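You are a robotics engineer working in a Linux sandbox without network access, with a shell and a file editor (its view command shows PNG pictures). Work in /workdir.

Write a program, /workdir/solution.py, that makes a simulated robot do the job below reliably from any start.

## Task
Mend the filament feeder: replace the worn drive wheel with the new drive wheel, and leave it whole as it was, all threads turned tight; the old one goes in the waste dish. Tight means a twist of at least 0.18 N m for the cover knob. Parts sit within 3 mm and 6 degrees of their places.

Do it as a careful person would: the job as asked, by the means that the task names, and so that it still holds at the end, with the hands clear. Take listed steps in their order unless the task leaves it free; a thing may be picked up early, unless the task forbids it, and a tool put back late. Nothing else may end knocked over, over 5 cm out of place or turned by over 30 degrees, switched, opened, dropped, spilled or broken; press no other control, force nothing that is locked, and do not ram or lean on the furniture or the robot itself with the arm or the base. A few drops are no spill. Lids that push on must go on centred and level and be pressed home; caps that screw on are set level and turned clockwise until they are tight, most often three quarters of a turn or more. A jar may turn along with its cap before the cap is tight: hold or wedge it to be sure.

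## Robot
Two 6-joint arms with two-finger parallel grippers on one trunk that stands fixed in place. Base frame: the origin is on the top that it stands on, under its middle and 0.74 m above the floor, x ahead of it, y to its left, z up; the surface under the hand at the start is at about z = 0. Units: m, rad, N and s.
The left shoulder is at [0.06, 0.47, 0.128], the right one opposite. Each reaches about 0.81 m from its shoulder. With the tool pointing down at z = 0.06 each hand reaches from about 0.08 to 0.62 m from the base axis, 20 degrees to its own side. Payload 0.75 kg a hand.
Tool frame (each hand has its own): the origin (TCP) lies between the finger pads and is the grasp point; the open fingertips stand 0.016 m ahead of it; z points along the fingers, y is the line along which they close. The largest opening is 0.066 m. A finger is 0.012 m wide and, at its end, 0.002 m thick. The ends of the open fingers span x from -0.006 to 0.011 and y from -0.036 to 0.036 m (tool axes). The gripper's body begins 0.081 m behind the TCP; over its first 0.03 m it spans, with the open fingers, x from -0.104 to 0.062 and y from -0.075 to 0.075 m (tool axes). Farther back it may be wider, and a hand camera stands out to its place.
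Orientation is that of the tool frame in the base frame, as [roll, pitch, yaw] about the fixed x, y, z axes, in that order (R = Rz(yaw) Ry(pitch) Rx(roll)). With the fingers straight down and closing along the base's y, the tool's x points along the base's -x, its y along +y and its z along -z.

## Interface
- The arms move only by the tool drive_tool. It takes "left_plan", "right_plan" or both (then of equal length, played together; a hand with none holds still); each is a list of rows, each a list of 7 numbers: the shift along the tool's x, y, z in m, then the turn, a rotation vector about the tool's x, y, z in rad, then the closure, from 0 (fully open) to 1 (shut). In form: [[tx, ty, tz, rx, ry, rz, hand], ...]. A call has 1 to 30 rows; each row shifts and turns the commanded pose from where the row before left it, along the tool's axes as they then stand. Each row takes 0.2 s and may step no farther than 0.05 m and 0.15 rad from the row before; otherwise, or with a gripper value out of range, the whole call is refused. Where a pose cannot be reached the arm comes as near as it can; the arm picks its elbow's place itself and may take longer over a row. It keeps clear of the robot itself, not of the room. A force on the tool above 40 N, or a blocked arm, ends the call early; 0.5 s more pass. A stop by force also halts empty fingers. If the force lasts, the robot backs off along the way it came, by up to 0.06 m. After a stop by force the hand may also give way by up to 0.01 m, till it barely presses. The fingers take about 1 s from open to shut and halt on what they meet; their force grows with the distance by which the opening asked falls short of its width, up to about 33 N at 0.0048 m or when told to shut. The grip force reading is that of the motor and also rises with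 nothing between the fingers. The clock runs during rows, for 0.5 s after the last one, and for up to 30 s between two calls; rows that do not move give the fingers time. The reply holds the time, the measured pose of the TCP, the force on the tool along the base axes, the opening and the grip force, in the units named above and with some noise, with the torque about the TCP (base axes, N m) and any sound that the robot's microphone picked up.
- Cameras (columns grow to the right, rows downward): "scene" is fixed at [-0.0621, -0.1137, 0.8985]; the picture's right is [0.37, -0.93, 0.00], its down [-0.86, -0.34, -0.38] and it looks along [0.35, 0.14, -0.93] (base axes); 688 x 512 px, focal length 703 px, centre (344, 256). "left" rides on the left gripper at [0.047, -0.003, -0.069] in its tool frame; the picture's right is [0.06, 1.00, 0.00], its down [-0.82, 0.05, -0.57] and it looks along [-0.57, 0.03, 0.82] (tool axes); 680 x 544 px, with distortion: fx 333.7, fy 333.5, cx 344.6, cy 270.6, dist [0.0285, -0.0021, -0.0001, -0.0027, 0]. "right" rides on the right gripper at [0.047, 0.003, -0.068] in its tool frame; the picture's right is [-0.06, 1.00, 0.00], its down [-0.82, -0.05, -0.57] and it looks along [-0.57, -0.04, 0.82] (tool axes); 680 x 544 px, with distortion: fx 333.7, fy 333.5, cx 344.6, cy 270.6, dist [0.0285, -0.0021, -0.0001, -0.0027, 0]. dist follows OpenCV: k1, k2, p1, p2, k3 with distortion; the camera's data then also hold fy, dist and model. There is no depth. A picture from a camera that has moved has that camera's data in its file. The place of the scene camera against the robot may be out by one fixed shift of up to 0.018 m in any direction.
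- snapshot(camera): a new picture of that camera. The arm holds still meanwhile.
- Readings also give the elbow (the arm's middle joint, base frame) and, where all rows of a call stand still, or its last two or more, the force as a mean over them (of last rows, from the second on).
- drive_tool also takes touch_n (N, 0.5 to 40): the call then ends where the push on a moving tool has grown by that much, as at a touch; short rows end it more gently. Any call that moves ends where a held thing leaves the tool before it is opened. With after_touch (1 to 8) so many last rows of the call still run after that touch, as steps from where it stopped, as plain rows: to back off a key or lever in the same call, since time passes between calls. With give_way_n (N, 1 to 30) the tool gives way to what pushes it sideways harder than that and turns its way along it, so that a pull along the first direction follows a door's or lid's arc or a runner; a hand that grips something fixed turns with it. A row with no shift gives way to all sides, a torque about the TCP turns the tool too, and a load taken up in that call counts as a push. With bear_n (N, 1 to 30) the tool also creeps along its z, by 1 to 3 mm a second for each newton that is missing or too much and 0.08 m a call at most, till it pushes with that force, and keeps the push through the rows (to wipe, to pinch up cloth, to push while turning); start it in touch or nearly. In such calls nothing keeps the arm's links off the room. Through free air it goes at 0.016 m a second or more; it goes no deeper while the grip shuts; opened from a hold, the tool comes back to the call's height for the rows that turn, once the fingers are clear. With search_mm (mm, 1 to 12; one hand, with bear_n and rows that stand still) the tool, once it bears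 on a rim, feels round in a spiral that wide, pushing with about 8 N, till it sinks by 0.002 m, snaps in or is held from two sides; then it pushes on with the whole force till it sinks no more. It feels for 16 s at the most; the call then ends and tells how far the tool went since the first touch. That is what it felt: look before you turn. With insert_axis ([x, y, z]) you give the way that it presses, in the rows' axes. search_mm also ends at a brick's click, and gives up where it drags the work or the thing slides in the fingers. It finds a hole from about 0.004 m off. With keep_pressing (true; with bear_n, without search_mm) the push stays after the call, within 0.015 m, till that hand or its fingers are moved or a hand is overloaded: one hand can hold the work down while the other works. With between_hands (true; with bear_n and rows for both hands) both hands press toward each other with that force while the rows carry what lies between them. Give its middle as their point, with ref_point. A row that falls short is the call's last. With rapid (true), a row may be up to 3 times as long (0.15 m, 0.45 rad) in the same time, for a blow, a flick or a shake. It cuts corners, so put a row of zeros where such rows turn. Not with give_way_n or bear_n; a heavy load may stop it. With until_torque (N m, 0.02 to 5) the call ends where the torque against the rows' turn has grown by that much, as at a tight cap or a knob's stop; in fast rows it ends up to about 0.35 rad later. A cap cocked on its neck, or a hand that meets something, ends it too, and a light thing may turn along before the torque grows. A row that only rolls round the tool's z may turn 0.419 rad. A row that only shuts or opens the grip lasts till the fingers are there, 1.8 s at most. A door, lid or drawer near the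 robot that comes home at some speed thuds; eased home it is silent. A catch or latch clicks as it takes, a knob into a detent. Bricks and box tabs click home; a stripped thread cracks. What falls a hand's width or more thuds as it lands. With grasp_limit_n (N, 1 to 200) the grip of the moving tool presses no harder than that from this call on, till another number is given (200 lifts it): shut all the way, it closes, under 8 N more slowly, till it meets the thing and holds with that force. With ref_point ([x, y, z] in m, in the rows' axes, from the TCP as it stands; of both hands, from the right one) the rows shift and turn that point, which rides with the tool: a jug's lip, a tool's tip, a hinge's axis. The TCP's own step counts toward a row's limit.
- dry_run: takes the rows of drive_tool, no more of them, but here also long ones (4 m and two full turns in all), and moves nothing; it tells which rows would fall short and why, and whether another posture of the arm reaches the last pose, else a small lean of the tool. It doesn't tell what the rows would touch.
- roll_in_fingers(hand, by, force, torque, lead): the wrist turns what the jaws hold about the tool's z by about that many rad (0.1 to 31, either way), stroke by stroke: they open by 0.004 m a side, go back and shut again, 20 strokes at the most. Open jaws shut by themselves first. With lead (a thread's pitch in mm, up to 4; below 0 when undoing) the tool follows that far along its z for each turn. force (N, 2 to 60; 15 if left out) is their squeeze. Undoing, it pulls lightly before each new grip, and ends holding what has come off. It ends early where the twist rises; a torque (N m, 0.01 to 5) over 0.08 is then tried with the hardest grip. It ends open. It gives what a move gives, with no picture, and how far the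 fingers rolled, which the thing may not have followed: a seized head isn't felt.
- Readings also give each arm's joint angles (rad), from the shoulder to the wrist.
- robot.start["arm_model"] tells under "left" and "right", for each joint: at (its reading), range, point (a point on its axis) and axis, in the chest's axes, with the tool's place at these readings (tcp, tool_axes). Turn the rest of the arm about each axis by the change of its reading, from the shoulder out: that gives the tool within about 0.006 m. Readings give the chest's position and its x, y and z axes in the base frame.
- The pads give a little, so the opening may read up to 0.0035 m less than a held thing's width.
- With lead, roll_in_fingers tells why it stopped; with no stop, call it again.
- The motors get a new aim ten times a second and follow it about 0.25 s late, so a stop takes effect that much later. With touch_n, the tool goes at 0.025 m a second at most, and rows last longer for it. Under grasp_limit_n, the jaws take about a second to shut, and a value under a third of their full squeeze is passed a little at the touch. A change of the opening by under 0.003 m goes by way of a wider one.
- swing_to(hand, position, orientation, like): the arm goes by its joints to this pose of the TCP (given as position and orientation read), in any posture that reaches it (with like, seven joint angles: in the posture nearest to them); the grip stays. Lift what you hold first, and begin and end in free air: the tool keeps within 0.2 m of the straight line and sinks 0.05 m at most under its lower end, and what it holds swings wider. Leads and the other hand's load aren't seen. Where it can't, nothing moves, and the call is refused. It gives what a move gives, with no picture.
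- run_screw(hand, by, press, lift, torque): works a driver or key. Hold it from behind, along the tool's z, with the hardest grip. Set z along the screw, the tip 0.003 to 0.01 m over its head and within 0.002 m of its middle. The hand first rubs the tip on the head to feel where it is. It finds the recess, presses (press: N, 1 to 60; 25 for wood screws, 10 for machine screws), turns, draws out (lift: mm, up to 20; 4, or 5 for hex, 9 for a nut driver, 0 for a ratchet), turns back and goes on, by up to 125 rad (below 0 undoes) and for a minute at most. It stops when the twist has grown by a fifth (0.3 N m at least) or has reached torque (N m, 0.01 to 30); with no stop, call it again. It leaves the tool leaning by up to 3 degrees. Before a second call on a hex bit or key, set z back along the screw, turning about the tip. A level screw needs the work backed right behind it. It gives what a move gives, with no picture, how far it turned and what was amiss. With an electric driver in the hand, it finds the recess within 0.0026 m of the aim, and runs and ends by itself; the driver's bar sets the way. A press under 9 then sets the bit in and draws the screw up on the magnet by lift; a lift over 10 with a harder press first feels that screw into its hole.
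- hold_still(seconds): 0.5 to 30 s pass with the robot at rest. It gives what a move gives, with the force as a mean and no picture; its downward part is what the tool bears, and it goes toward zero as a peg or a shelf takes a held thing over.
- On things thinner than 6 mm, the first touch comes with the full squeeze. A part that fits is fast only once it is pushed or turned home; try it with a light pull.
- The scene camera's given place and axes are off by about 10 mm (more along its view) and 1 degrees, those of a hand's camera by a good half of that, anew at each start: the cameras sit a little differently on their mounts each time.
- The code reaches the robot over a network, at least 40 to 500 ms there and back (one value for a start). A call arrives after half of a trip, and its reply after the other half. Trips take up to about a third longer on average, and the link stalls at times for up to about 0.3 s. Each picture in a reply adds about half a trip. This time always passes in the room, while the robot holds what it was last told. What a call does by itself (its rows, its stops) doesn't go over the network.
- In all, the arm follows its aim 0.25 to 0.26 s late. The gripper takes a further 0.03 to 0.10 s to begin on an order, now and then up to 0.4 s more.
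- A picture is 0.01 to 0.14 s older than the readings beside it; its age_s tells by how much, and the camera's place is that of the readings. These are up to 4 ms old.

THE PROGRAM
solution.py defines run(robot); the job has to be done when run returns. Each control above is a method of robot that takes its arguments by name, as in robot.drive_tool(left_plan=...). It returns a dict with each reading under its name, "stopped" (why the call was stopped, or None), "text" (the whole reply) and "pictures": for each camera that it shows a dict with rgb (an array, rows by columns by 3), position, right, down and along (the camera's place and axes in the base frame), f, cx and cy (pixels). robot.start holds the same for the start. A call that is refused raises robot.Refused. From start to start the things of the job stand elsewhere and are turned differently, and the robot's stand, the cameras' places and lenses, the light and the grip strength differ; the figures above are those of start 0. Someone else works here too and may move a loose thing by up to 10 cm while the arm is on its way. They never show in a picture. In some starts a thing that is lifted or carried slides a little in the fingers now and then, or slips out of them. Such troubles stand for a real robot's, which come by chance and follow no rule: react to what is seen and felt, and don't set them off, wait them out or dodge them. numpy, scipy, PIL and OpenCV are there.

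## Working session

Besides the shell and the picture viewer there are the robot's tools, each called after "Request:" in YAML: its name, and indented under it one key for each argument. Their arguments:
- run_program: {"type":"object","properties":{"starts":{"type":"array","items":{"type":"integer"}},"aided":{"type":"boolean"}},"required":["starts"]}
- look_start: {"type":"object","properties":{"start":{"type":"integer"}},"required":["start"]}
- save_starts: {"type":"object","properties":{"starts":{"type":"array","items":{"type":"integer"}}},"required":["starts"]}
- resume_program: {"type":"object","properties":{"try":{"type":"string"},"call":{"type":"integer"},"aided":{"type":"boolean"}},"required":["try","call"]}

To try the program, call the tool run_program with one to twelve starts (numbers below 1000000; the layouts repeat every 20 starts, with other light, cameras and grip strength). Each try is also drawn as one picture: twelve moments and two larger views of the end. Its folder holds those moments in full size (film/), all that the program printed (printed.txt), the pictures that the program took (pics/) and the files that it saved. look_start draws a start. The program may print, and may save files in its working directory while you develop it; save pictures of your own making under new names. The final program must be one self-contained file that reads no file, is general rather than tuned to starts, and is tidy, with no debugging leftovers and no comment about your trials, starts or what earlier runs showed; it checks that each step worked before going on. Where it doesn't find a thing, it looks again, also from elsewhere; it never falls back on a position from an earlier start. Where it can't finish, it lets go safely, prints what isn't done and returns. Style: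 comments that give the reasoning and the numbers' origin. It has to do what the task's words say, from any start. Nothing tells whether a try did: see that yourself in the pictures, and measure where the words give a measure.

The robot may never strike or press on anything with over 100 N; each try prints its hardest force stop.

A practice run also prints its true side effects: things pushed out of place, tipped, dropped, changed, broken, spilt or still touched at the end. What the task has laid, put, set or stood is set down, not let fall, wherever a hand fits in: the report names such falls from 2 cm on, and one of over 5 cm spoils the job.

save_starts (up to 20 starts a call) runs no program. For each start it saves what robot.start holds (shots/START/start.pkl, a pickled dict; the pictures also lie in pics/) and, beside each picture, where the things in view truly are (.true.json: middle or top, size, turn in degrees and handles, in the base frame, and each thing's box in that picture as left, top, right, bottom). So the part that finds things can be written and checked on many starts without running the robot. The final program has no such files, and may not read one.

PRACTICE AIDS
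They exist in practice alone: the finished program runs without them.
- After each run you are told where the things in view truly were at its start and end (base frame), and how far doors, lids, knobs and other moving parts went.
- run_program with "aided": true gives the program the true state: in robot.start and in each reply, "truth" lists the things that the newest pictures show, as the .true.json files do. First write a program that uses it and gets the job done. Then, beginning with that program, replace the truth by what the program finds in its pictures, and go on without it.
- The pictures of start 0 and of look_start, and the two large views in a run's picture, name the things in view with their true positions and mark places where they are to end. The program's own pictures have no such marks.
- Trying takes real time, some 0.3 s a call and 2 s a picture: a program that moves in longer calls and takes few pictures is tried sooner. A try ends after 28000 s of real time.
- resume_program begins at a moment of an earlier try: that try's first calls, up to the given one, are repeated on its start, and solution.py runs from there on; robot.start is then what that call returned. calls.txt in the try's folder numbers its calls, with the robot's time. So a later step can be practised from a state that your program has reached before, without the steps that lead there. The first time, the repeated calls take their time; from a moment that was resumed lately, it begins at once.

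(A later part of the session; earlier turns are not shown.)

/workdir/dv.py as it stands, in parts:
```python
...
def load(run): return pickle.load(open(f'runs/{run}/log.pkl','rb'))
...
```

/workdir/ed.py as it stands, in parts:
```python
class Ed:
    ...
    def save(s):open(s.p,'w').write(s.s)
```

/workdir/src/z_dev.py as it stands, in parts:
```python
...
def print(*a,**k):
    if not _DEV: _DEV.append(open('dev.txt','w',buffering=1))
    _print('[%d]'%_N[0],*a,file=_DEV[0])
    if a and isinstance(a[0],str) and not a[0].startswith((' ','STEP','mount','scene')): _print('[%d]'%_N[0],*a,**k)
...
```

```bash
cd /workdir; sed -n 1,440p src/d_job.py
```

```text
# ------------------------------------------------------------------ the job

TRAVEL = 0.15       # height of the TCP at which hand and load clear the feeder
REACH = 0.55        # level distance from the shoulder up to which a hand works well pointing down
LEAN = np.pi / 6    # up to this lean the gripper's body stays clear of the table
STEEP = np.pi / 4   # and up to this one when it works on top of the feeder
THREAD = 0.006      # the knob runs off its thread this far above the cover
TWIST = 0.33        # N m: the 0.18 asked for, plus the wrist's friction and the reading's scatter
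PLATE, DECK = 0.013, 0.06   # heights of the feeder's base plate and of the deck under its cover
LOBE = np.pi / 5    # the knob has ten lobes
ALL_ROUND = np.radians(np.arange(0, 360, 12))
FEEDER, TABLE, HAND, WASTE, ASTRAY = "on its seat", "on the table", "in the hand", "in the waste dish", "astray"

# By how much (m, rad) a guessed pose may be off, for a thing that stands and for one that may lean.
STANDING, LEANING = [0.02, 0.02, 0.006, 0.02, 0.02, 0.2], [0.008, 0.008, 0.008, 0.2, 0.2, 0.2]
# A part in plain sight has over 0.85 of its edges in place. Chance fits stay under 0.8 in a wide
# search, and under 0.7 near one pose.
SURE, LIKELY, FOUND = 0.85, 0.8, 0.7


@cache
def hand_shape(opening):
    """Bodies round the fingers, the camera and the gripper itself, in the tool's frame."""
    fingers = [(x, side * (500 * opening + thick), z) for side in (-1, 1)
               for z, xs, thick in ((16, (-6, 11), 3), (-81, (-20, 34), 33)) for x in xs]
    return [Solid(fingers), block((25, 85), (-25, 25), (-130, -52)), block((-115, 70), (-75, 75), (-300, -81))]


def clearance(poses, things, opening=OPENING):
    """The least distance between the hand, at any of these poses, and these things."""
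    points = np.vstack([apply(thing.pose, piece.edges[::2, :3]) for thing in things for piece in thing.shape])
    return min(body.gap_to(apply(inv(T), points)) for T in poses for body in hand_shape(opening))


def approach(T):
    """Both ends of the hand's last stretch toward a grasp."""
    return [T @ shift(z=-0.04), T]


class Job:
    def __init__(self, robot):
        self.robot = robot
        self.arms = [Arm(robot, side) for side in ("left", "right")]
        self.arm = None         # the arm at work; the other one is parked
        self.held = None        # the part in its fingers
        self.in_hand = None     # that part's pose in the tool's frame
        self.missed = []        # the tool's poses at which a grasp has failed
        self.failures = 0       # how many looks and steps have failed
        self.table = None       # the scene picture with nothing moved yet
        self.scene_shift = np.zeros(3)
        self.rise = 0.0         # height of the knob's foot over the cover
        self.tight = False

        wheel = dict(seat=(0, 0, 60.3), free=77, holes=[(0, 0, 0)], pinch=(0, 0, 4), width=16.8, opening=24,
                     turns=[0], grips=range(0, 360, 12), headings=[90, -90])
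        self.worn = Part("worn wheel", wheel_shape(9.0), (18, 18, 14.8), [ANY], FEEDER, **wheel)
        self.new = Part("new wheel", wheel_shape(8.7), (18, 18, 14.8), [YELLOW, ANY], TABLE, **wheel)
        # The lead lets the camera see the feeder past the held cover's end.
        self.cover = Part("cover", cover_shape(), (80, 52, 8), [TEAL], FEEDER, seat=(0, 0, 78), free=99.5,
                          holes=[(*STUD, 0), (*PIN, 0), (-PIN[0], PIN[1], 0)], pinch=(0, -0.9, 1.5), lead=7,
                          width=51.6, opening=64.6, turns=[-4, 0, 4, 176, 180, 184], grips=[0, 180], headings=[0, 180])
        self.knob = Part("knob", knob_shape(), (27, 27, 13.3), [YELLOW], FEEDER, seat=(*STUD, 86), free=99.5,
                         holes=[(0, 0, 0)], pinch=(0, 0, 5.5), width=25.4, opening=38.4,
                         turns=range(0, 36, 6), grips=range(0, 360, 36), headings=range(0, 360, 12))
        self.parts = [self.worn, self.new, self.cover, self.knob]
        self.feeder = Thing("feeder", None, (108, 88, 100))
        self.waste = Thing("waste dish", dish_shape(22), (120, 100, 22), [RED])
        self.spares = Thing("spares dish", dish_shape(13), (120, 100, 13), [GREEN])
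        self.pole = Thing("pole", pole_shape(), (120, 120, 500))    # the robot's trunk
        self.pole.pose = np.eye(4)
        self.bare_feeder = feeder_shape()
        self.put(self.new, TABLE)

    def put(self, part, place):
        """Note where a part is now, and what the feeder then looks like."""
        part.place, self.held = place, part if place == HAND else None
        self.feeder.shape = list(self.bare_feeder)
        if FEEDER in (self.worn.place, self.new.place):
            self.feeder.shape += wheel_shape(8.85, 60.3)
        if self.cover.place == FEEDER:
            self.feeder.shape += cover_shape(78)
        if self.knob.place == FEEDER:
            self.feeder.shape.append(cylinder(*STUD, (86, 105), 14.5, drawn=False))

    def lying(self, but=None):
        """The things known to stand on the table."""
        things = [self.pole, self.feeder, self.waste, self.spares]
        things += [part for part in self.parts if part.place in (TABLE, WASTE)]
        return [thing for thing in things if thing.pose is not None and thing is not but]

    def seat_of(self, part, rise=0.0):
        return self.feeder.pose @ shift(*part.seat) @ shift(z=rise)

    # ---- getting about

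    def merit(self, poses, things, opening=OPENING):
        """Rate the hand's poses: first by reach and 3 mm of room, then by more room and an easy wrist."""
        room = clearance(poses, things, opening)
        strain, overreach = max(map(self.arm.strain, poses)), max(map(self.arm.overreach, poses))
        return 100 * (min(room - 0.003, 0) - overreach) - 10 * (strain > 1) + min(room, 0.03) - 0.006 * strain

    def travel(self, goal):
        """Rise to the travel height and go over to a pose's place, round the pole."""
        arm = self.arm

        def aloft(T):
            return arm.within_reach(shift(z=max(0, TRAVEL - T[2, 3])) @ T)

        if arm.pose[2, 3] < TRAVEL - 0.01:
            arm.move(aloft(arm.pose))
        route = [aloft(goal)]
        if clearance(arm.between(arm.pose, route[0]), [self.pole]) < 0.02:
            hub = (0.23, np.sign(arm.shoulder[1]) * 0.1, TRAVEL)    # the hand can turn all round there
            wrists = [np.clip(arm.wrist_at(T), -2.5, 2.5) + arm.bearing(hub) - arm.bearing(T[:3, 3])
                      for T in (arm.pose, goal)]
            route = [hanging(hub, arm.bearing(hub) - np.clip(wrist, -WRIST, WRIST)) for wrist in wrists] + route
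        for T in route:
            arm.move(T, 0.035)

    def hover(self, place):
        """Go to above a place, or as near to it as pole and reach allow, and open empty fingers wide.

        After a failure the camera looks from another side.
        """
        arm, wrist = self.arm, (0, 1.5, -1.5)[self.failures % 3]
        place = place[:2] * max(1, 0.13 / norm(place[:2]))
        poses = [arm.within_reach(hanging((*place, TRAVEL), heading)) for heading in ALL_ROUND]
        self.travel(max(poses, key=lambda T: self.merit([T], [self.pole]) - 0.005 * abs(arm.wrist_at(T) - wrist)))
        if not self.held and arm.closure > 0.1:
            arm.grip(OPENING)

    def park(self):
        """Take the arm to its own side, out of the other's way and out of the scene picture."""
        side = np.sign(self.arm.shoulder[1])
        self.travel(hanging((0.3, side * 0.47, 0.16), -side * 0.8))

    def use(self, arm):
        if self.arm not in (arm, None):
            self.park()
        self.arm = arm

    def nearest_arm(self, place):
        return min(self.arms, key=lambda arm: arm.span(place))

    def carrier(self, start, goal):
        """The arm for a way: one that reaches both ends, else the one that reaches the first."""
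        arms = [arm for arm in self.arms if max(arm.span(start), arm.span(goal)) < REACH]
        return min(arms, key=lambda arm: arm.span(goal)) if arms else self.nearest_arm(start)

    # ---- looking

    def overview(self):
        """A scene picture, with the dishes' places brought up to date from it."""
        view = View(self.robot.snapshot(camera="scene")["pictures"]["scene"])
        view.pose = shift(*self.scene_shift) @ view.pose
        self.sight_dishes(view)
        return view

    def look(self):
        """A hand picture with the fingers and their load masked; the load is measured on the way."""
        arm = self.arm
        view = arm.look()
        if self.held:
            self.check_hold()
            self.sight_load(view)
            view.block_out(apply(arm.pose @ self.in_hand, corners_of(self.held.shape)))
        for side in (-1, 1):
            view.block_out(apply(arm.pose, finger_corners(arm.width, side)))
        return view

    def lookouts(self, near):
        """Pictures of the whole table: the scene camera's, then the hands' from all over, nearest first."""
        self.park()
        yield self.overview()
        spots = [np.array([x, y, 0]) for x in (0.17, 0.33) for y in (-0.27, -0.09, 0.09, 0.27)]
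        for spot in sorted(spots, key=lambda spot: norm(spot - near)):
            if not self.held:
                self.use(self.nearest_arm(spot))
            self.hover(spot)
            view = self.look()
            self.sight_dishes(view)
            yield view

    def at_hand(self, pose):
        """Whether a place is on the work table, within the arms' reach."""
        x, y, _ = place = pose[:3, 3]
        return x > -0.05 and abs(y) < 0.45 and np.hypot(x, y) > 0.065 and self.nearest_arm(place).span(place) < 0.7

    def sight_dishes(self, view):
        for dish in (self.waste, self.spares):
            dish.pose = next(filter(self.at_hand, dish.candidates(view)), dish.pose)

    def holds(self):
        return self.held is not None and self.arm.width > self.held.width - 0.004

    def check_hold(self):
        if not self.holds():
            raise Trouble(f"the {self.held.name} has left the fingers")

    def sight_load(self, view):
        """Measure the held part, which may have slid or swung between the pads."""
        tool, part, spread = self.arm.pose, self.held, [0.005] * 3 + [0.1] * 3
        fit = match(view, [tool @ self.in_hand], part.shape, 0.004, spread)
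        if fit[1] < 0.75:
            slid = [tool @ shift(z=out) @ tipped(self.in_hand, turn([0, swing, 0]), np.array([0, 0, TIP / 2]))
                    for swing in np.radians(range(-90, 91, 10)) for out in (-0.004, 0, 0.004)]
            guesses = [T for pose in slid for T in turned(pose, part.turns)]
            fit = best_of([fit, match(view, guesses, part.shape, 0.006, spread)])
        print(f"  in hand {part.name} {fit[1]:.2f}", self.arm.gap(self.in_hand, inv(tool) @ fit[0]) * [1e3, 1e3, 1e3, 57, 57, 57])
        if fit[1] > 0.65:
            self.in_hand = inv(tool) @ fit[0]

    def calibrate(self):
        """Measure the hand camera's place with the pale table behind the dark fingers."""
        arm, side, fits = self.arm, np.sign(self.arm.shoulder[1]), []
        for heading in (1.1, 1.7, 0.5):
            self.travel(hanging((0.26, side * 0.47, TRAVEL), -side * heading))
            arm.move(shift(z=-0.04) @ arm.pose)
            fits.append(arm.find_mount())
            if fits[-1][1] > SURE:
                break
        arm.mount, share = best_of(fits)
        print("  mount", [fit[1] for fit in fits], arm.gap(arm.stated_mount, arm.mount) * 1000)
        if share < 0.5:
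            raise Trouble(f"the {arm.side} camera does not show its fingers")

    def survey(self):
        """Measure both hand cameras, and find the feeder, the dishes and the new wheel."""
        for arm in self.arms:
            self.use(arm)
            self.calibrate()
        self.park()
        self.table = self.overview()
        self.feeder.pose = self.closed_feeder(self.table)
        if self.feeder.pose is None:
            self.seek_feeder()
        seen = self.feeder.pose[:3, 3]
        self.use(self.nearest_arm(seen))
        self.seek_feeder()
        # The scene camera is out by a fixed shift of a few centimetres at the most.
        if norm(self.feeder.pose[:3, 3] - seen) < 0.05:
            self.scene_shift = self.feeder.pose[:3, 3] - seen
        self.table.pose = shift(*self.scene_shift) @ self.table.pose
        self.sight_dishes(self.table)
        self.new.pose = next(iter(self.likely_places(self.new, self.table)), None)
        print("  scene shift", self.scene_shift)

    # ---- finding the feeder

    def closed_feeder(self, view):
        """The feeder's pose by the colours of its cover and knob, or None."""
        for cover in filter(self.at_hand, self.cover.candidates(view, 0.078)):
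            for knob in self.knob.candidates(view, 0.086):
                x, y = apply(inv(cover), knob[:3, 3])[:2]
                if abs(x) < 0.01 and 0.01 < abs(y) < 0.03:
                    return cover @ standing((0, 0, -0.078), np.pi * (y > 0))
        return None

    def sight_feeder(self, view, span, level):
        """Measure the feeder. With `level`, it also tells by how much the arm's readings are out."""
        arm, feeder = self.arm, self.feeder
        guess = shift(z=-feeder.pose[2, 3]) @ feeder.pose
        spread = [0.02, 0.02, 0.02, 0.06, 0.06, 0.15] if level else [0.02, 0.02, 0.002, 0.003, 0.003, 0.1]
        least = 0.05 if self.held is self.cover and not level else 0.25

        def enough(T, share, margin=0.0):
            # Glare takes many of its edges; but a poor fit that has strayed may have caught on the wrong ones.
            strayed = norm(arm.gap(guess, T) / ([0.003] * 3 + [0.03] * 3)) > 1
            return share > (0.65 if strayed else 0.45) + margin

        T, share = match(view, [guess], feeder.shape, 0.004, spread, least)
        print(f"  feeder {level} {share:.2f}", arm.gap(feeder.pose, T) * [1e3, 1e3, 1e3, 57, 57, 57])
        if not enough(T, share, 0.2):
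            wider = match(view, turned(guess, np.radians(range(-20, 21, 4))), feeder.shape, span, spread, 2 * least)
            T, share = best_of([(T, share), wider])
            print(f"  feeder wide {share:.2f}", arm.gap(feeder.pose, T) * [1e3, 1e3, 1e3, 57, 57, 57])
        if not enough(T, share):
            return False
        if level:
            T = inv(view.pose) @ T
            arm.level_by(T)
            view.pose = arm.camera
            T = view.pose @ T
        feeder.pose = upright(T, 0.085)
        return True

    def check_feeder(self, level=False):
        """Measure the feeder from close by. Under the held cover too little of it may show."""
        view = self.look()
        if self.held is self.cover:
            self.sight_feeder(view, 0.008, False)
        elif not self.sight_feeder(view, 0.025, level):
            raise Trouble("the feeder is not where it was")
        return view

    def visit_feeder(self):
        """Look for the feeder at its last place: from above, or from beside if the cover is in the way."""
        if self.held is self.cover:
            over = self.cover.grasp(self.seat_of(self.cover, 0.055), self.heading_at_feeder(self.cover))
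            self.travel(max((over @ shift(y=y) for y in (-0.085, 0.085)), key=lambda T: self.merit([T], [self.pole])))
        else:
            self.hover(self.feeder.pose[:3, 3])
        return self.sight_feeder(self.look(), 0.055, True)

    def seek_feeder(self):
        feeder = self.feeder
        if feeder.pose is not None and self.visit_feeder():
            return
        for view in self.lookouts((0.25, 0, 0) if feeder.pose is None else feeder.pose[:3, 3]):
            pose = self.closed_feeder(view)
            if pose is None and feeder.pose is not None:
                T, share = match(view, turned(feeder.pose, np.radians(range(-30, 31, 6))), feeder.shape, 0.12,
                                 [0.02, 0.02, 0.002, 0.003, 0.003, 0.1])
                pose = upright(T, 0) if share > 0.5 else None
            if pose is not None:
                feeder.pose = pose
                if self.visit_feeder():
                    return
        raise Trouble("the feeder was not found")

    def seated(self, part, view):
        """Measure a part that should be on its seat; tell whether it is."""
        knob = part is self.knob
        guesses = turned(self.seat_of(part, self.rise * knob), part.turns if knob else [0])
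        T, share = match(view, guesses, part.shape, 0.004, [0.002, 0.002, 0.01, 0.03, 0.03, 0.3])
        T = inv(self.seat_of(part)) @ T
        print(f"  seated {part.name} {share:.2f}", T[:3, 3] * 1000, np.degrees(T[:2, 2]), np.degrees(yaw_of(T)).round(1))
        # One picture tells a height to about 2 mm.
        if share < 0.6 or norm(T[:2, 3]) > 0.003 or T[2, 3] > 0.0035 + THREAD * knob or tilt_of(T) > 0.07:
            return False
        part.pose = self.seat_of(part, T[2, 3]) @ standing((0, 0, 0), yaw_of(T))
        if knob:
            self.rise = T[2, 3]
        return True

    # ---- finding loose parts

    def has_room(self, part, T):
        """Whether a part can be at this pose: not in another part's place, nor in the feeder but on its own peg."""
        middle = apply(T, part.middle)
        if any(other.gap_to(middle) < 0.012 for other in self.parts if other in self.lying(but=part)):
            return False
        local = apply(inv(self.feeder.pose), middle)
        return norm((local - part.seat)[:2]) < 0.008 or min(piece.gap_to(local) for piece in self.feeder.shape) > 0.002

    def likely_places(self, part, view):
        """Where a loose part may be by its colour. One that has gone astray may also lie on the feeder."""
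        feeder = view.silhouette(apply(self.feeder.pose, corners_of(self.feeder.shape)), 6)
        places = part.candidates(view, 0.002, 2.2, feeder)
        if part.place == ASTRAY:
            for z in (PLATE, 0.086 if self.cover.place == FEEDER else DECK):
                places = [T for T in part.candidates(view, z, 2.2) if self.feeder.gap_to(T[:3, 3]) == 0] + places
        return [T for T in places if self.at_hand(T) and self.has_room(part, T)]

    def sight(self, part, view, searches, enough):
        """Measure a loose part by the best of these searches (guesses, span, spread); tell whether it was found."""
        def fits():
            for guesses, span, spread in searches:
                height = apply(guesses[0], part.middle)[2]
                bare = view.without(self.feeder.shape, self.feeder.pose, height + 0.025)
                T, share = match(bare, guesses, part.shape, span, spread, 0.65)
                # A smaller round thing nearer to the camera looks alike, and so do the two wheels but for the brass.
                risen = apply(T, part.middle)[2] - height
                yellow = view.share_of(YELLOW, apply(T, corners_of(part.shape))) > 0.15
                print(f"   try {share:.2f}", apply(T, part.middle) * 1000, round(np.degrees(tilt_of(T))), round(risen * 1000), round(view.share_of(YELLOW, apply(T, corners_of(part.shape))), 2)) if share > 0.65 else 0
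                if abs(risen) < 0.018 and yellow == (YELLOW in part.hues) and self.has_room(part, T):
                    yield T, share

        T, share = best_of(fits())
        print(f"  sight {part.name} {share:.2f}", T is not None and self.arm.gap(part.pose, T) * [1e3, 1e3, 1e3, 57, 57, 57])
        if share > enough:
            # The arm's readings lean by up to 6 degrees, so what leans by less than twice that stands.
            part.pose = upright(part.facing_up(T), part.size[2]) if tilt_of(T) < 0.2 else T
        return share > enough

    def by_feeder(self, part):
        return part.place == ASTRAY and self.feeder.gap_to(part.pose[:3, 3]) < 0.03

    def look_at(self, part):
        """A hand picture. The feeder is measured first if the part may lie on it."""
        view, before = self.look(), self.feeder.pose
        if self.by_feeder(part) and self.sight_feeder(view, 0.025, True):
            part.pose = self.feeder.pose @ inv(before) @ part.pose
        return view

    def follow(self, part, span):
        """Measure a loose part afresh near its last pose. One that leans may have settled or rolled a little."""
        view, leans = self.look_at(part), tilt_of(part.pose) > 0.01
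        if self.sight(part, view, [([part.pose], span, LEANING if leans else STANDING)], FOUND):
            return
        settled = [tipped(part.pose, turn(angles), apply(part.pose, part.middle))
                   for angles in product((0, -0.25, 0.25), repeat=3)]
        if not (leans and self.sight(part, view, [(settled, span, LEANING)], LIKELY)):
            raise Trouble(f"the {part.name} is not where it was")

    def visit(self, part):
        """Look for a loose part from above its last place; tell whether it was found."""
        self.hover(part.pose[:3, 3])
        view = self.look_at(part)
        self.sight_dishes(view)
        # Beyond 0.35 m a wheel is under 17 pixels wide, and any speck fits it.
        places = [T for T in self.likely_places(part, view) if norm(T[:3, 3] - view.pose[:3, 3]) < 0.35]
        places = places[:8] + [upright(part.facing_up(part.pose), 0)]
        if self.by_feeder(part):
            places += [self.seat_of(part)]
            if ANY in part.hues:    # a wheel's colour is lost among the shadows there: try the whole deck
                places += [self.feeder.pose @ shift(0.016 * x, 0.017 * y, DECK) for x in range(-2, 3) for y in (-1, 0, 1)]
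        stands = [(turned(T, part.turns), 0.008, STANDING) for T in places]
        leans = [(part.postures(T), 0.008, LEANING) for T in places]
        return self.sight(part, view, stands, SURE) or self.sight(part, view, stands + leans, LIKELY)

    def seek(self, part):
        """Find a loose part, and note what kind of place it is in."""
        def places():
            yield from [part.pose] * 3 * (part.pose is not None)
            for view in self.lookouts((self.feeder if part.pose is None else part).pose[:3, 3]):
                for pose in self.likely_places(part, view)[:2]:
                    self.use(self.nearest_arm(pose[:3, 3]))
                    yield pose

        for part.pose in places():
            if self.visit(part):
                part.pose = part.facing_up(part.pose)
                return self.put(part, self.place_of(part))
            self.failures += 1
        raise Trouble(f"the {part.name} was not found")

    def place_of(self, part):
        middle = apply(part.pose, part.middle)
        if middle[2] < 0.045:
            in_dish = part is self.worn and self.waste.pose is not None and self.waste.gap_to(middle) == 0
            return WASTE if in_dish else TABLE
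        if norm(middle - apply(self.seat_of(part), part.middle)) < 0.015:
            self.put(part, FEEDER)
            view = self.look()
            if self.sight_feeder(view, 0.025, True) and self.seated(part, view):
                return FEEDER
        return ASTRAY
```

```bash
cd /workdir; sed -n 441,880p src/d_job.py
```

```text
    # ---- taking

    def heading_at_feeder(self, part, lean=0.0):
        return max(part.headings,
                   key=lambda heading: self.merit(approach(part.grasp(self.seat_of(part), heading, lean)), [self.pole]))

    def best_grip(self, part):
        """Heading and lean of the hand for a loose part: along the part's axis, as far as there is room.

        The knob is taken from its top; for the others either end will do.
        """
        wanted = self.heading_at_feeder(part)

        def merit(grip):
            T = part.grasp(part.pose, *grip)
            tried = sum(norm(Arm.gap(T, old) / ([0.01] * 3 + [0.4] * 3)) < 1 for old in self.missed)
            askew = (dip_of if part is self.knob else tilt_of)(inv(part.pose) @ T)
            return (self.merit(approach(T), self.lying(but=part), part.opening)
                    - 0.2 * askew - 0.1 * tried - 0.04 * (part is self.cover and grip[0] != wanted))

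        grips = [(heading, LEAN * lean) for heading in part.grips for lean in (0, -0.5, 0.5, -1, 1)]
        return max((grip for grip in grips if tilt_of(part.grasp(part.pose, *grip)) < LEAN + 0.1), key=merit)

    def close_on(self, part, grip, measure):
        """Come down round a part, measuring it afresh at each height, and shut the fingers on it."""
        arm = self.arm

        def grasp(height):
            return part.grasp(part.pose, *grip) @ shift(z=-height)

        self.travel(grasp(0.04))
        arm.grip(part.opening)
        for height in (0.04, 0.018, 0.006):
            arm.move(grasp(height))
            measure(height)
        self.missed.append(grasp(0))
        arm.move(grasp(0))
        print("  grasp miss", np.degrees(grip).round(), arm.gap(grasp(0), arm.pose) * [1e3, 1e3, 1e3, 57, 57, 57])
        self.take_hold(part)
        self.missed.pop()

    def take_hold(self, part):
        arm = self.arm
        if abs(arm.grip(0) - part.width) > 0.003:
            raise Trouble(f"the fingers missed the {part.name}")
        print("  width", arm.width)
        hand = arm.pose @ frame(turn([np.pi, 0, 0]))    # its z axis points from the part to the hand
        self.in_hand = inv(arm.pose) @ hand @ part.facing_up(inv(hand) @ part.pose)
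        # The fingers centre it, and since they hold it, it is near their tips.
        middle = apply(self.in_hand, part.middle)
        tips = middle.clip([-part.lead - 0.006, 0, 0.005], [-part.lead + 0.006, 0, TIP + 0.002])
        self.in_hand = shift(*tips - middle) @ self.in_hand
        self.put(part, HAND)

    def pull_off(self, part):
        """Draw the held part straight up off its pegs, watching that the feeder stays behind."""
        arm = self.arm
        top, before = arm.pose, self.misplacement(part)[1]
        for rise in (0.004, 0.010, part.free - part.seat[2] + 0.008):
            arm.move(shift(z=rise) @ top, 0.004)
            print("  pulled", arm.gap(top, arm.pose) * 1000, arm.width, arm.reply[arm.side + "_force"])
            self.check_feeder()
            if rise > 0.008 and self.misplacement(part)[1] < before + 0.002:
                arm.move(top, 0.004)
                self.let_go(part, FEEDER)
                raise Trouble(f"the {part.name} does not come off")

    def take_off(self, part, lean=0.0):
        def measure(height):
            self.check_feeder(level=height > 0.01)
            part.pose = self.seat_of(part)

        part.pose = self.seat_of(part)
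        self.close_on(part, (self.heading_at_feeder(part, lean), lean), measure)
        self.pull_off(part)

    def take_loose(self, part):
        self.close_on(part, self.best_grip(part), lambda height: self.follow(part, 0.025 if height > 0.02 else 0.006))

    def pick_up(self, part, goal):
        if part.pose is not None:
            self.use(self.carrier(part.pose[:3, 3], goal))
        self.seek(part)
        place, on_feeder = part.pose[:3, 3], part.place == ASTRAY
        if part.place not in (TABLE, ASTRAY) or part is not self.due():
            return      # it has turned up where it may stay
        if self.arm.span(place) > REACH and self.arm is not self.nearest_arm(place):
            return      # it has turned up on the other arm's side
        self.take_loose(part)
        if on_feeder:
            self.pull_off(part)

    # ---- putting down

    def holding(self, place, heading):
        """The tool's pose that has the held part upright with its foot at this place.

        The hand leans by 30 degrees at the most. A wheel that was taken lying then still
        leans as much, well short of the 50 at which it would fall on its side again.
        """
        T = standing(place, heading - heading_of(inv(self.in_hand))) @ inv(self.in_hand)
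        axis = np.cross(T[:3, 2], [0, 0, -1])
        return tipped(T, turn(max(0, dip_of(T) - LEAN) * axis / (norm(axis) + 1e-9)), place + self.held.middle)

    def free_spot(self, part, arms):
        """Bare table that these arms reach, with room for the part and for the hand."""
        spots = np.array([(x, y, 0) for x in np.arange(0.1, 0.4, 0.01) for y in np.arange(-0.34, 0.35, 0.01)])
        radius = norm(part.size[:2]) / 2
        wanted = 0.035 if dip_of(self.in_hand) < 1 else 0.1     # a leaning hand needs more, and its part may roll
        spans = np.array([norm(spots[:, :2] - arm.shoulder[:2], axis=1) for arm in arms])
        room = np.min([thing.gap_to(spots) - radius for thing in self.lying(but=part)]
                      + [norm(spots - self.feeder.pose[:3, 3], axis=1) - 0.11, norm(spots, axis=1) - 0.16], axis=0)
        # The scene picture shows the table's edge, and whatever else may lie about.
        _, saturation, brightness = self.table.tints
        bare = (saturation < 0.2) & (brightness > 0.5) & (self.table.clear > 0)
        rim = spots[:, None] + ring(0, 0, 0, radius + 0.6 * wanted, 16)
        share = bare[self.table.index(self.table.pixel(apply(inv(self.table.pose), rim)))].mean(1)
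        merit = (np.minimum(room, wanted) + 0.1 * share - (spans.max(0) > REACH - 0.005)
                 - 0.03 * np.abs(spans - 0.36).max(0) - 0.03 * norm(spots - self.feeder.pose[:3, 3], axis=1))
        print("  spot", spots[merit.argmax()], "room", room[merit.argmax()], "bare", share[merit.argmax()])
        return spots[merit.argmax()]

    def set_down(self, part, spot, place):
        arm = self.arm

        def merit(heading):
            return self.merit([self.holding(spot, heading)], self.lying(), part.opening)

        # If there is a choice, the hand should also be able to take it again from the other side.
        heading = max(ALL_ROUND, key=lambda heading: merit(heading) + 0.02 * merit(heading + np.pi))
        self.travel(self.holding(spot, heading))
        arm.move(self.holding(spot + [0, 0, 0.04], heading))
        view = self.look()
        print("  red", view.share_of(RED, ring(*spot, 0.03, 12)))
        if place == WASTE and view.share_of(RED, ring(*spot, 0.03, 12)) < 0.6:
            raise Trouble("the waste dish is not where it was")
        arm.move(self.holding(spot + [0, 0, 0.012], heading), 0.01)
        if not arm.lower(0.03):
            raise Trouble(f"there was nothing under the {part.name}")
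        print("  set down", (arm.pose @ self.in_hand)[:3, 3], arm.upthrust)
        self.let_go(part, TABLE)
        arm.move(shift(z=0.04) @ arm.pose)
        self.follow(part, 0.01)
        self.put(part, place)

    def let_go(self, part, place):
        arm = self.arm
        arm.ease()
        self.check_hold()
        part.pose = arm.pose @ self.in_hand
        if tilt_of(part.pose) < np.arctan2(*part.size[1:]):     # it leans too little to fall on its side
            part.pose = upright(part.pose, part.middle[2])
        arm.grip(part.opening)
        self.put(part, place)

    def put_aside(self, part, arms):
        self.overview()
        self.set_down(part, self.free_spot(part, arms), TABLE)

    def discard(self, part):
        self.overview()
        if self.waste.pose is None and all(self.waste.pose is None for _ in self.lookouts(self.feeder.pose[:3, 3])):
            raise Trouble("the waste dish was not found")
        self.hover(self.waste.pose[:3, 3])
        self.sight_dishes(self.look())
        self.set_down(part, self.waste.pose[:3, 3] + [0, 0, 0.004], WASTE)      # its floor is 4 mm thick

    # ---- putting on

    def well_held(self, part):
        """Whether the held part can go on with the hand nearly upright, and at a heading that has room."""
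        turn_left = heading_of(inv(self.in_hand)) - self.heading_at_feeder(part)
        return tilt_of(self.in_hand) < 0.2 and (part is not self.cover or np.cos(turn_left) > 0)

    def misplacement(self, part):
        """How far the held part's holes are from their pegs, and its foot above its seat."""
        T = inv(self.seat_of(part)) @ self.arm.pose @ self.in_hand
        print("  offset", T[:3, 3] * 1000, np.degrees(T[:2, 2]), np.degrees(yaw_of(T)).round(1))
        return norm((apply(T, part.holes) - part.holes)[:, :2], axis=1).max(), T[2, 3]

    def slip_on(self, part):
        """Bring the held part's holes over their pegs and lower it till it rests."""
        arm, heading = self.arm, self.heading_at_feeder(part)
        top, rest = part.free - part.seat[2], THREAD * (part is self.knob)

        def at(height):
            spin = 0 if part is self.cover else heading - heading_of(inv(self.in_hand))
            return self.seat_of(part, height) @ standing((0, 0, 0), spin) @ inv(self.in_hand)

        def measure(level=False):
            self.check_feeder(level)
            return self.misplacement(part)

        if part is self.cover:
            self.seek_feeder()
        self.travel(at(top + 0.03))
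        for _ in range(3):
            for gap in (0.03, 0.018, 0.01):
                arm.move(at(top + gap), 0.012)
                measure(level=gap > 0.015)
            for gap in (0.006, 0.005, 0.004, 0.004):
                arm.move(at(top + gap), least=LEAST_FINE_STEP)
                aside, height = measure()
                if aside < 0.001:       # the pegs' tapers guide it in from there
                    break
            for push in range(4):
                touched = arm.lower(max(0, height) + 0.004)
                aside, height = measure()
                if height < -0.006:
                    raise Trouble(f"there was nothing under the {part.name}")
                if height < rest + 0.004:
                    if touched and aside < 0.0025:
                        return
                elif height < top - 0.004:      # it has jammed on its way down: set it straight
                    arm.move(at(height), touching=True)
                elif push == 0:
                    arm.feel_for_peg()
                    aside, height = self.misplacement(part)
                else:
                    break
            arm.move(shift(z=top + 0.01 - height) @ arm.pose, 0.006)
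        raise Trouble(f"the {part.name} would not go on")

    def fit(self, part):
        self.slip_on(part)
        self.let_go(part, FEEDER)
        self.rise = THREAD
        self.arm.move(shift(z=0.025) @ self.arm.pose, 0.01)
        if not self.seated(part, self.check_feeder()):
            raise Trouble(f"the {part.name} is not on its seat")

    # ---- the knob

    def over_knob(self, heading, height=0.0):
        return self.knob.grasp(self.seat_of(self.knob, self.rise + height), heading)

    def plan_stroke(self):
        """The headings, against the feeder, between which the wrist works the knob: half a turn where there is room."""
        def sweep(first):
            return [self.over_knob(first + LOBE * k) for k in np.arange(-0.5, lobes + 0.6, 0.5)]

        for lobes in (5, 4, 3):
            first = max(ALL_ROUND, key=lambda first: self.merit(sweep(first), [self.pole]))
            if clearance(sweep(first), [self.pole]) > 0.008 and all(abs(self.arm.wrist_at(T)) < WRIST for T in sweep(first)):
                break
        return first, first + LOBE * lobes

    def measure_knob(self, level=False):
        if not self.seated(self.knob, self.check_feeder(level)):
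            raise Trouble("the knob is not on its stud")

    def reach_knob(self, heading):
        self.travel(self.over_knob(heading))
        self.arm.grip(self.knob.opening)
        for height in (0.03, 0.014, 0.005, 0):
            self.arm.move(self.over_knob(heading, height))
            self.measure_knob(level=height > 0.01)

    def grip_knob(self):
        """Shut the fingers with each pad across two lobes: so the grip is firmest and turns nothing by itself."""
        arm, knob = self.arm, self.knob
        goal = knob.grasp(knob.pose, LOBE * round((heading_of(arm.pose) - yaw_of(knob.pose)) / LOBE))
        arm.settle(goal)
        print("  centred", arm.gap(goal, arm.pose) * [1e3, 1e3, 1e3, 57, 57, 57])
        if abs(arm.grip(0) - knob.width) > 0.003:
            raise Trouble("the fingers missed the knob")

    def regrip_knob(self, heading):
        """Open, turn the wrist back to this heading, and tell how far the knob has risen since the last look."""
        arm, before = self.arm, self.rise
        arm.grip(self.knob.opening)
        if lobes := round((arm.wrist_at(self.over_knob(heading)) - arm.wrist_at(arm.pose)) / LOBE):
            arm.roll(lobes * LOBE)
        self.measure_knob()
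        return self.rise - before

    def unscrew(self):
        """Undo the knob till a full turn, which is 1 mm on its thread, raises it no more; then lift it off."""
        (first, last), rises = self.plan_stroke(), []
        full_turn = int(np.ceil(1.9 * np.pi / (last - first)))
        self.reach_knob(first)
        while len(rises) < full_turn or self.rise < THREAD - 0.002 or sum(rises[-full_turn:]) > 0.0004:
            if len(rises) > 12 * full_turn:
                raise Trouble("the knob does not come off its thread")
            self.grip_knob()
            self.arm.roll(first - last)
            rises.append(self.regrip_knob(first))
        self.grip_knob()
        self.take_hold(self.knob)
        self.pull_off(self.knob)

    def screw(self):
        """Run the knob down and tighten it. If it doesn't run, it comes off for a new start."""
        (first, last), rises = self.plan_stroke(), []
        self.reach_knob(last)
        while len(rises) < 6 or sum(rises[-6:]) < -0.0006:
            self.grip_knob()
            # A fast stroke runs on for 0.35 rad after a stop and would swing the feeder round.
            free = self.arm.roll(last - first, 0.4 if self.rise > 0.0016 else 0.11, until_torque=0.1)
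            rises.append(self.regrip_knob(last))
            if not free and self.rise < 0.002:
                return self.tighten(last)
        return self.unscrew() if self.rise > THREAD / 2 else self.turn_over()

    def turn_over(self):
        """Take off a knob that spins on the cover: its thread takes from one face only, and it is upside down.

        Twice the hand takes it leaning one way and sets it down leaning the other. The first time
        tips it by 75 degrees, past the 64 at which it falls on its rim; the second sets it upright.
        """
        knob = self.knob
        self.take_off(knob, STEEP)
        self.in_hand = knob.flipped(self.in_hand)
        self.put_aside(knob, [self.arm])
        self.take_loose(knob)

    def tighten(self, heading):
        """Twist the knob till, in a fresh grip, it stands the full twist and hardly turns."""
        arm, knob = self.arm, self.knob
        for _ in range(8):
            before = inv(self.feeder.pose) @ knob.pose
            self.grip_knob()
            # Aiming 8 mm lower presses with some 15 N, which keeps the feeder from turning along.
            arm.move(shift(z=-0.008) @ arm.pose, touching=True)
            print("  pressed", arm.reply[arm.side + "_force"], arm.twist, arm.width); q = arm.q[5]
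            # Pads that start on a crest slip by up to 20 degrees before they lie flat and catch.
            reached = not arm.roll(0.55, 0.025, until_torque=TWIST)
            print("  final", reached, np.degrees(arm.q[5] - q).round(1), arm.twist, arm.reply[arm.side + "_force"])
            arm.ease()
            self.regrip_knob(heading)
            gained = (yaw_of(before) - yaw_of(inv(self.feeder.pose) @ knob.pose) + 0.15) % LOBE - 0.15
            print("  turned", np.degrees(gained).round(1))
            if reached and gained < 0.06:
                self.tight = True
                return
        raise Trouble("the knob does not get tight")

    # ---- the order of work

    def due(self):
        """The part to be dealt with next, or None when the job is done."""
        order = [part for part in self.parts if part.place in (HAND, ASTRAY)]
        if self.new.place != FEEDER:
            order += [part for part in (self.knob, self.cover, self.worn) if part.place == FEEDER]
            order += [self.new if self.worn.place == WASTE else self.worn]
        else:
            order += [self.cover if self.cover.place != FEEDER else None if self.tight else self.knob]
        return order[0]

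    def advance(self, part):
        """Take a part one step farther."""
        goal = (self.waste if part is self.worn and self.waste.pose is not None else self.feeder).pose[:3, 3]
        going_on = part is self.new or self.new.place == FEEDER
        if part.place in (TABLE, ASTRAY):
            self.pick_up(part, goal)
        elif part.place == FEEDER:
            self.use(self.carrier(self.feeder.pose[:3, 3], goal))
            if part is not self.knob:
                self.take_off(part)
            elif going_on:
                self.screw()
            else:
                self.unscrew()
        elif self.arm.span(goal) > REACH and self.arm is not self.nearest_arm(goal):
            self.put_aside(part, self.arms)     # the other arm takes it on from there
        elif part is self.worn:
            self.discard(part)
        elif going_on and self.well_held(part):
            self.fit(part)
        else:
            self.put_aside(part, [self.arm])

    def recover(self, part):
        """Get clear after a step with this part has failed, and take nothing about it for granted."""
        arm = self.arm
        if self.held and not self.holds():
            x, y = apply(arm.pose @ self.in_hand, part.middle)[:2]
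            part.pose = standing((x, y, 0), yaw_of(arm.pose @ self.in_hand))
            self.put(part, ASTRAY)
        if not self.held:
            arm.ease()
            arm.grip(part.opening)
        if part.place in (HAND, FEEDER):
            self.seek_feeder()
        if part.place == FEEDER:
            part.pose = self.seat_of(part)
            self.put(part, ASTRAY)

    def mend(self):
        """Work step by step. Thirteen steps do the job; the rest are there for hand-overs and troubles."""
        self.survey()
        failed, troubles = None, []
        for _ in range(40):
            try:
                if failed:
                    self.recover(failed)
                failed = self.due()
                if failed is None:
                    return
                self.advance(failed)
                failed = None
            except Trouble as trouble:
                self.failures += 1
                troubles.append(str(trouble))
                if troubles.count(str(trouble)) > 3:
                    raise
                print(f"Trouble: {trouble}.")
        raise Trouble("too many steps have failed")

    def leave(self):
        """End with empty hands, clear of the work."""
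        with suppress(Trouble):
            if self.holds():
                self.put_aside(self.held, [self.arm])
        with suppress(Trouble):
            self.park()

    def undone(self):
        goals = {self.worn: WASTE, self.new: FEEDER, self.cover: FEEDER, self.knob: FEEDER}
        items = [f"the {part.name} is not {goal}" for part, goal in goals.items() if part.place != goal]
        return items + ["the knob has not been tightened"] * (not self.tight)


def run(robot):
    job = Job(robot)
    try:
        job.mend()
    except Trouble as trouble:
        print(f"Giving up: {trouble}.")
    job.leave()
    print("Not done: " + "; ".join(job.undone()) + "." if job.undone() else "Done.")
```

```bash
cd /workdir; python3 - <<'E'
from PIL import Image, ImageDraw
import json
ns=['328','332','336','342']
W,H=680,544
im=Image.new('RGB',(W*2,H*2))
for i,n in enumerate(ns):
    p=Image.open(f'runs/039_start511/pics/{n}_left.png').crop((170,100,510,372)).resize((W,H),Image.LANCZOS)
    ImageDraw.Draw(p).text((5,5),n,fill=(255,255,0))
    im.paste(p,((i%2)*W,(i//2)*H))
    j=json.load(open(f'runs/039_start511/pics/{n}_left.json')); print(n,j.get('position'),j.get('age_s'))
im.save('my/m511b.png')
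E
sed -n 1,12p runs/039_start511/calls.txt
```

```text
328 [0.358, 0.0581, 0.1661] 0.032
332 [0.355, 0.0616, 0.15] 0.021
336 [0.3534, 0.0613, 0.1556] 0.02
342 [0.3576, 0.0575, 0.2179] 0.034
1 2.9 s drive_tool
2 4.2 s drive_tool
3 4.4 s snapshot
4 6.1 s drive_tool
5 8.2 s drive_tool
6 9.5 s drive_tool
7 9.6 s snapshot
8 11.3 s drive_tool
9 14.4 s drive_tool
10 15.7 s drive_tool
11 15.9 s snapshot
12 17.5 s drive_tool
```

View /workdir/my/m511b.png

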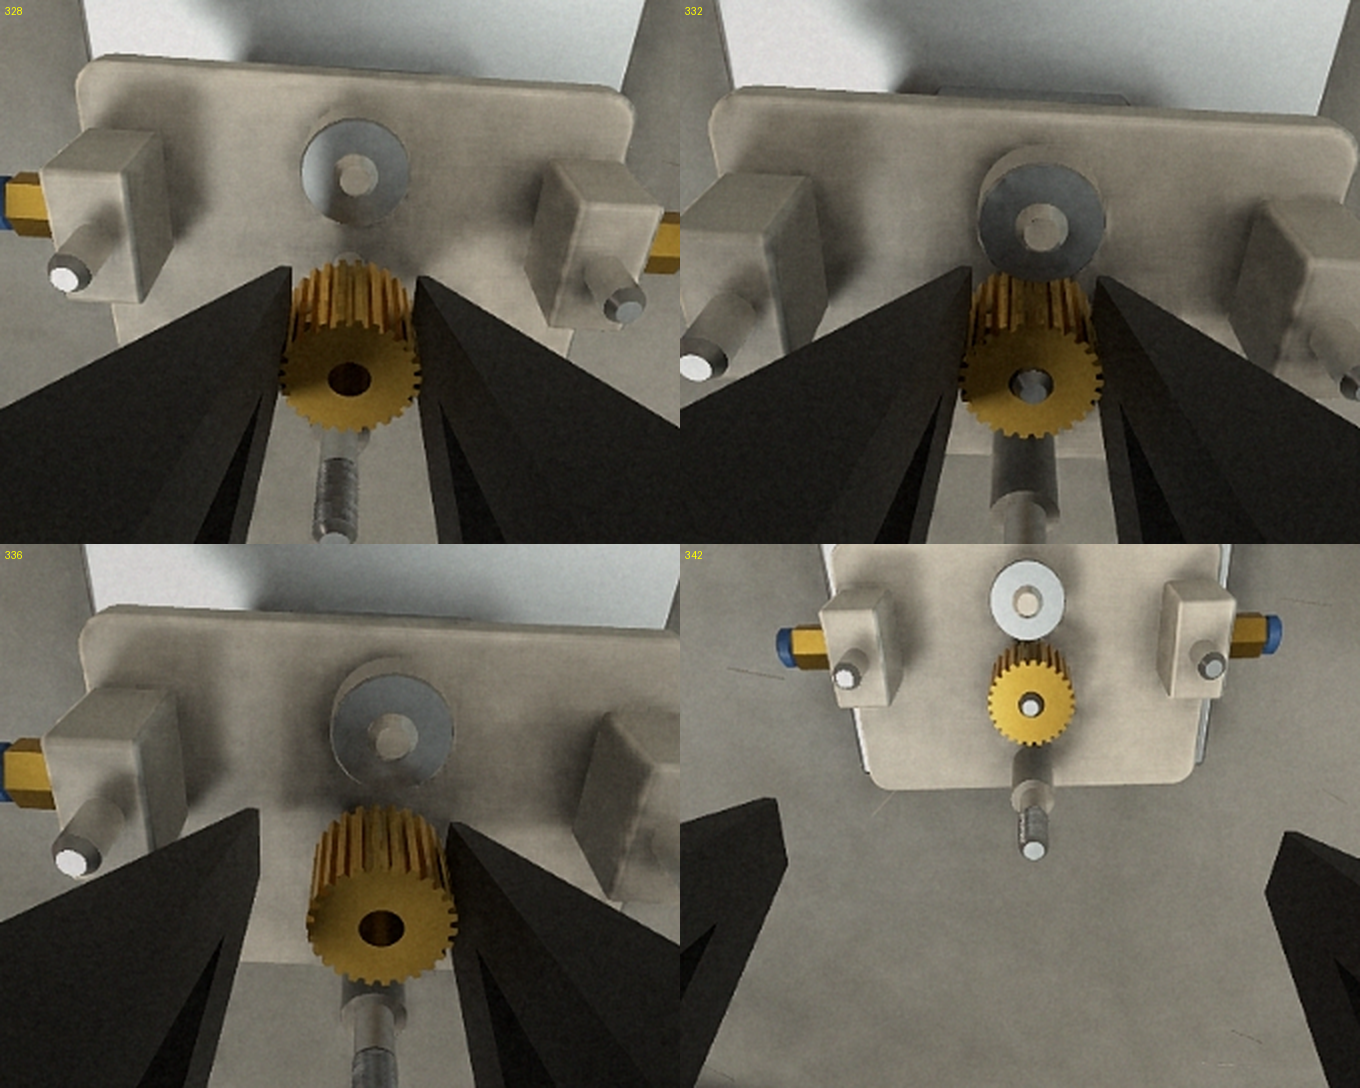

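```bash
cd /workdir; python3 - <<'E'
import glob,os,json
calls=[l.split() for l in open('runs/039_start511/calls.txt')]
snaps=[c for c in calls if c[3]=='snapshot']
pics=sorted(glob.glob('runs/039_start511/pics/*.png'))
pics=[p for p in pics if not os.path.basename(p).startswith('000')]
print(len(snaps),len(pics))
for c,p in zip(snaps,pics):
    n=int(os.path.basename(p)[:3])
    if 300<n<350:
        j=json.load(open(p[:-4]+'.json'))
        print(c,os.path.basename(p),j['position'])
E
sed -n 300,345p runs/039_start511/calls.txt | awk '{printf "%s:%s:%s  ", $1,$2,substr($4,1,4)}'
```

```text
118 118
['267', '381.1', 's', 'snapshot'] 303_left.png [0.1893, -0.0012, 0.1279]
['269', '382.7', 's', 'snapshot'] 306_left.png [0.1889, -0.0006, 0.1074]
['271', '384.3', 's', 'snapshot'] 308_left.png [0.1869, 0.0002, 0.0941]
['277', '393.5', 's', 'snapshot'] 314_left.png [0.3569, 0.0617, 0.193]
['279', '395.2', 's', 'snapshot'] 316_left.png [0.3579, 0.0603, 0.182]
['281', '396.8', 's', 'snapshot'] 318_left.png [0.3578, 0.0579, 0.1766]
['283', '398.5', 's', 'snapshot'] 320_left.png [0.3567, 0.0602, 0.1718]
['285', '400.2', 's', 'snapshot'] 322_left.png [0.3571, 0.0591, 0.1713]
['290', '405.2', 's', 'snapshot'] 328_left.png [0.358, 0.0581, 0.1661]
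['293', '425.2', 's', 'snapshot'] 332_left.png [0.355, 0.0616, 0.15]
['297', '429.7', 's', 'snapshot'] 336_left.png [0.3534, 0.0613, 0.1556]
['303', '436.7', 's', 'snapshot'] 342_left.png [0.3576, 0.0575, 0.2179]
['305', '438.4', 's', 'snapshot'] 344_left.png [0.3598, 0.0583, 0.2176]
['306', '440.3', 's', 'snapshot'] 345_left.png [0.3601, 0.0579, 0.2172]
['308', '443.0', 's', 'snapshot'] 347_left.png [0.3575, 0.2519, 0.2226]
300:433.8:driv  301:434.9:driv  302:436.5:driv  303:436.7:snap  304:438.2:driv  305:438.4:snap  306:440.3:snap  307:442.8:driv  308:443.0:snap  309:447.6:driv  310:448.7:driv  311:450.3:driv  312:450.5:snap  313:451.9:driv  314:452.1:snap  315:453.5:driv  316:453.7:snap  317:455.0:driv  318:456.8:driv  319:458.9:driv  320:460.8:driv  321:461.0:snap  322:462.9:driv  323:464.0:driv  324:464.2:snap  325:465.9:driv  326:466.1:snap  327:467.6:driv  328:467.8:snap  329:469.3:driv  330:469.5:snap  331:471.1:driv  332:472.2:driv  333:473.3:driv  334:474.4:driv  335:475.5:driv  336:476.6:driv  337:477.7:driv  338:478.8:driv  339:479.9:driv  340:480.9:driv  341:482.0:driv  342:483.1:driv  343:483.3:snap  344:484.8:driv  345:486.1:driv  
```

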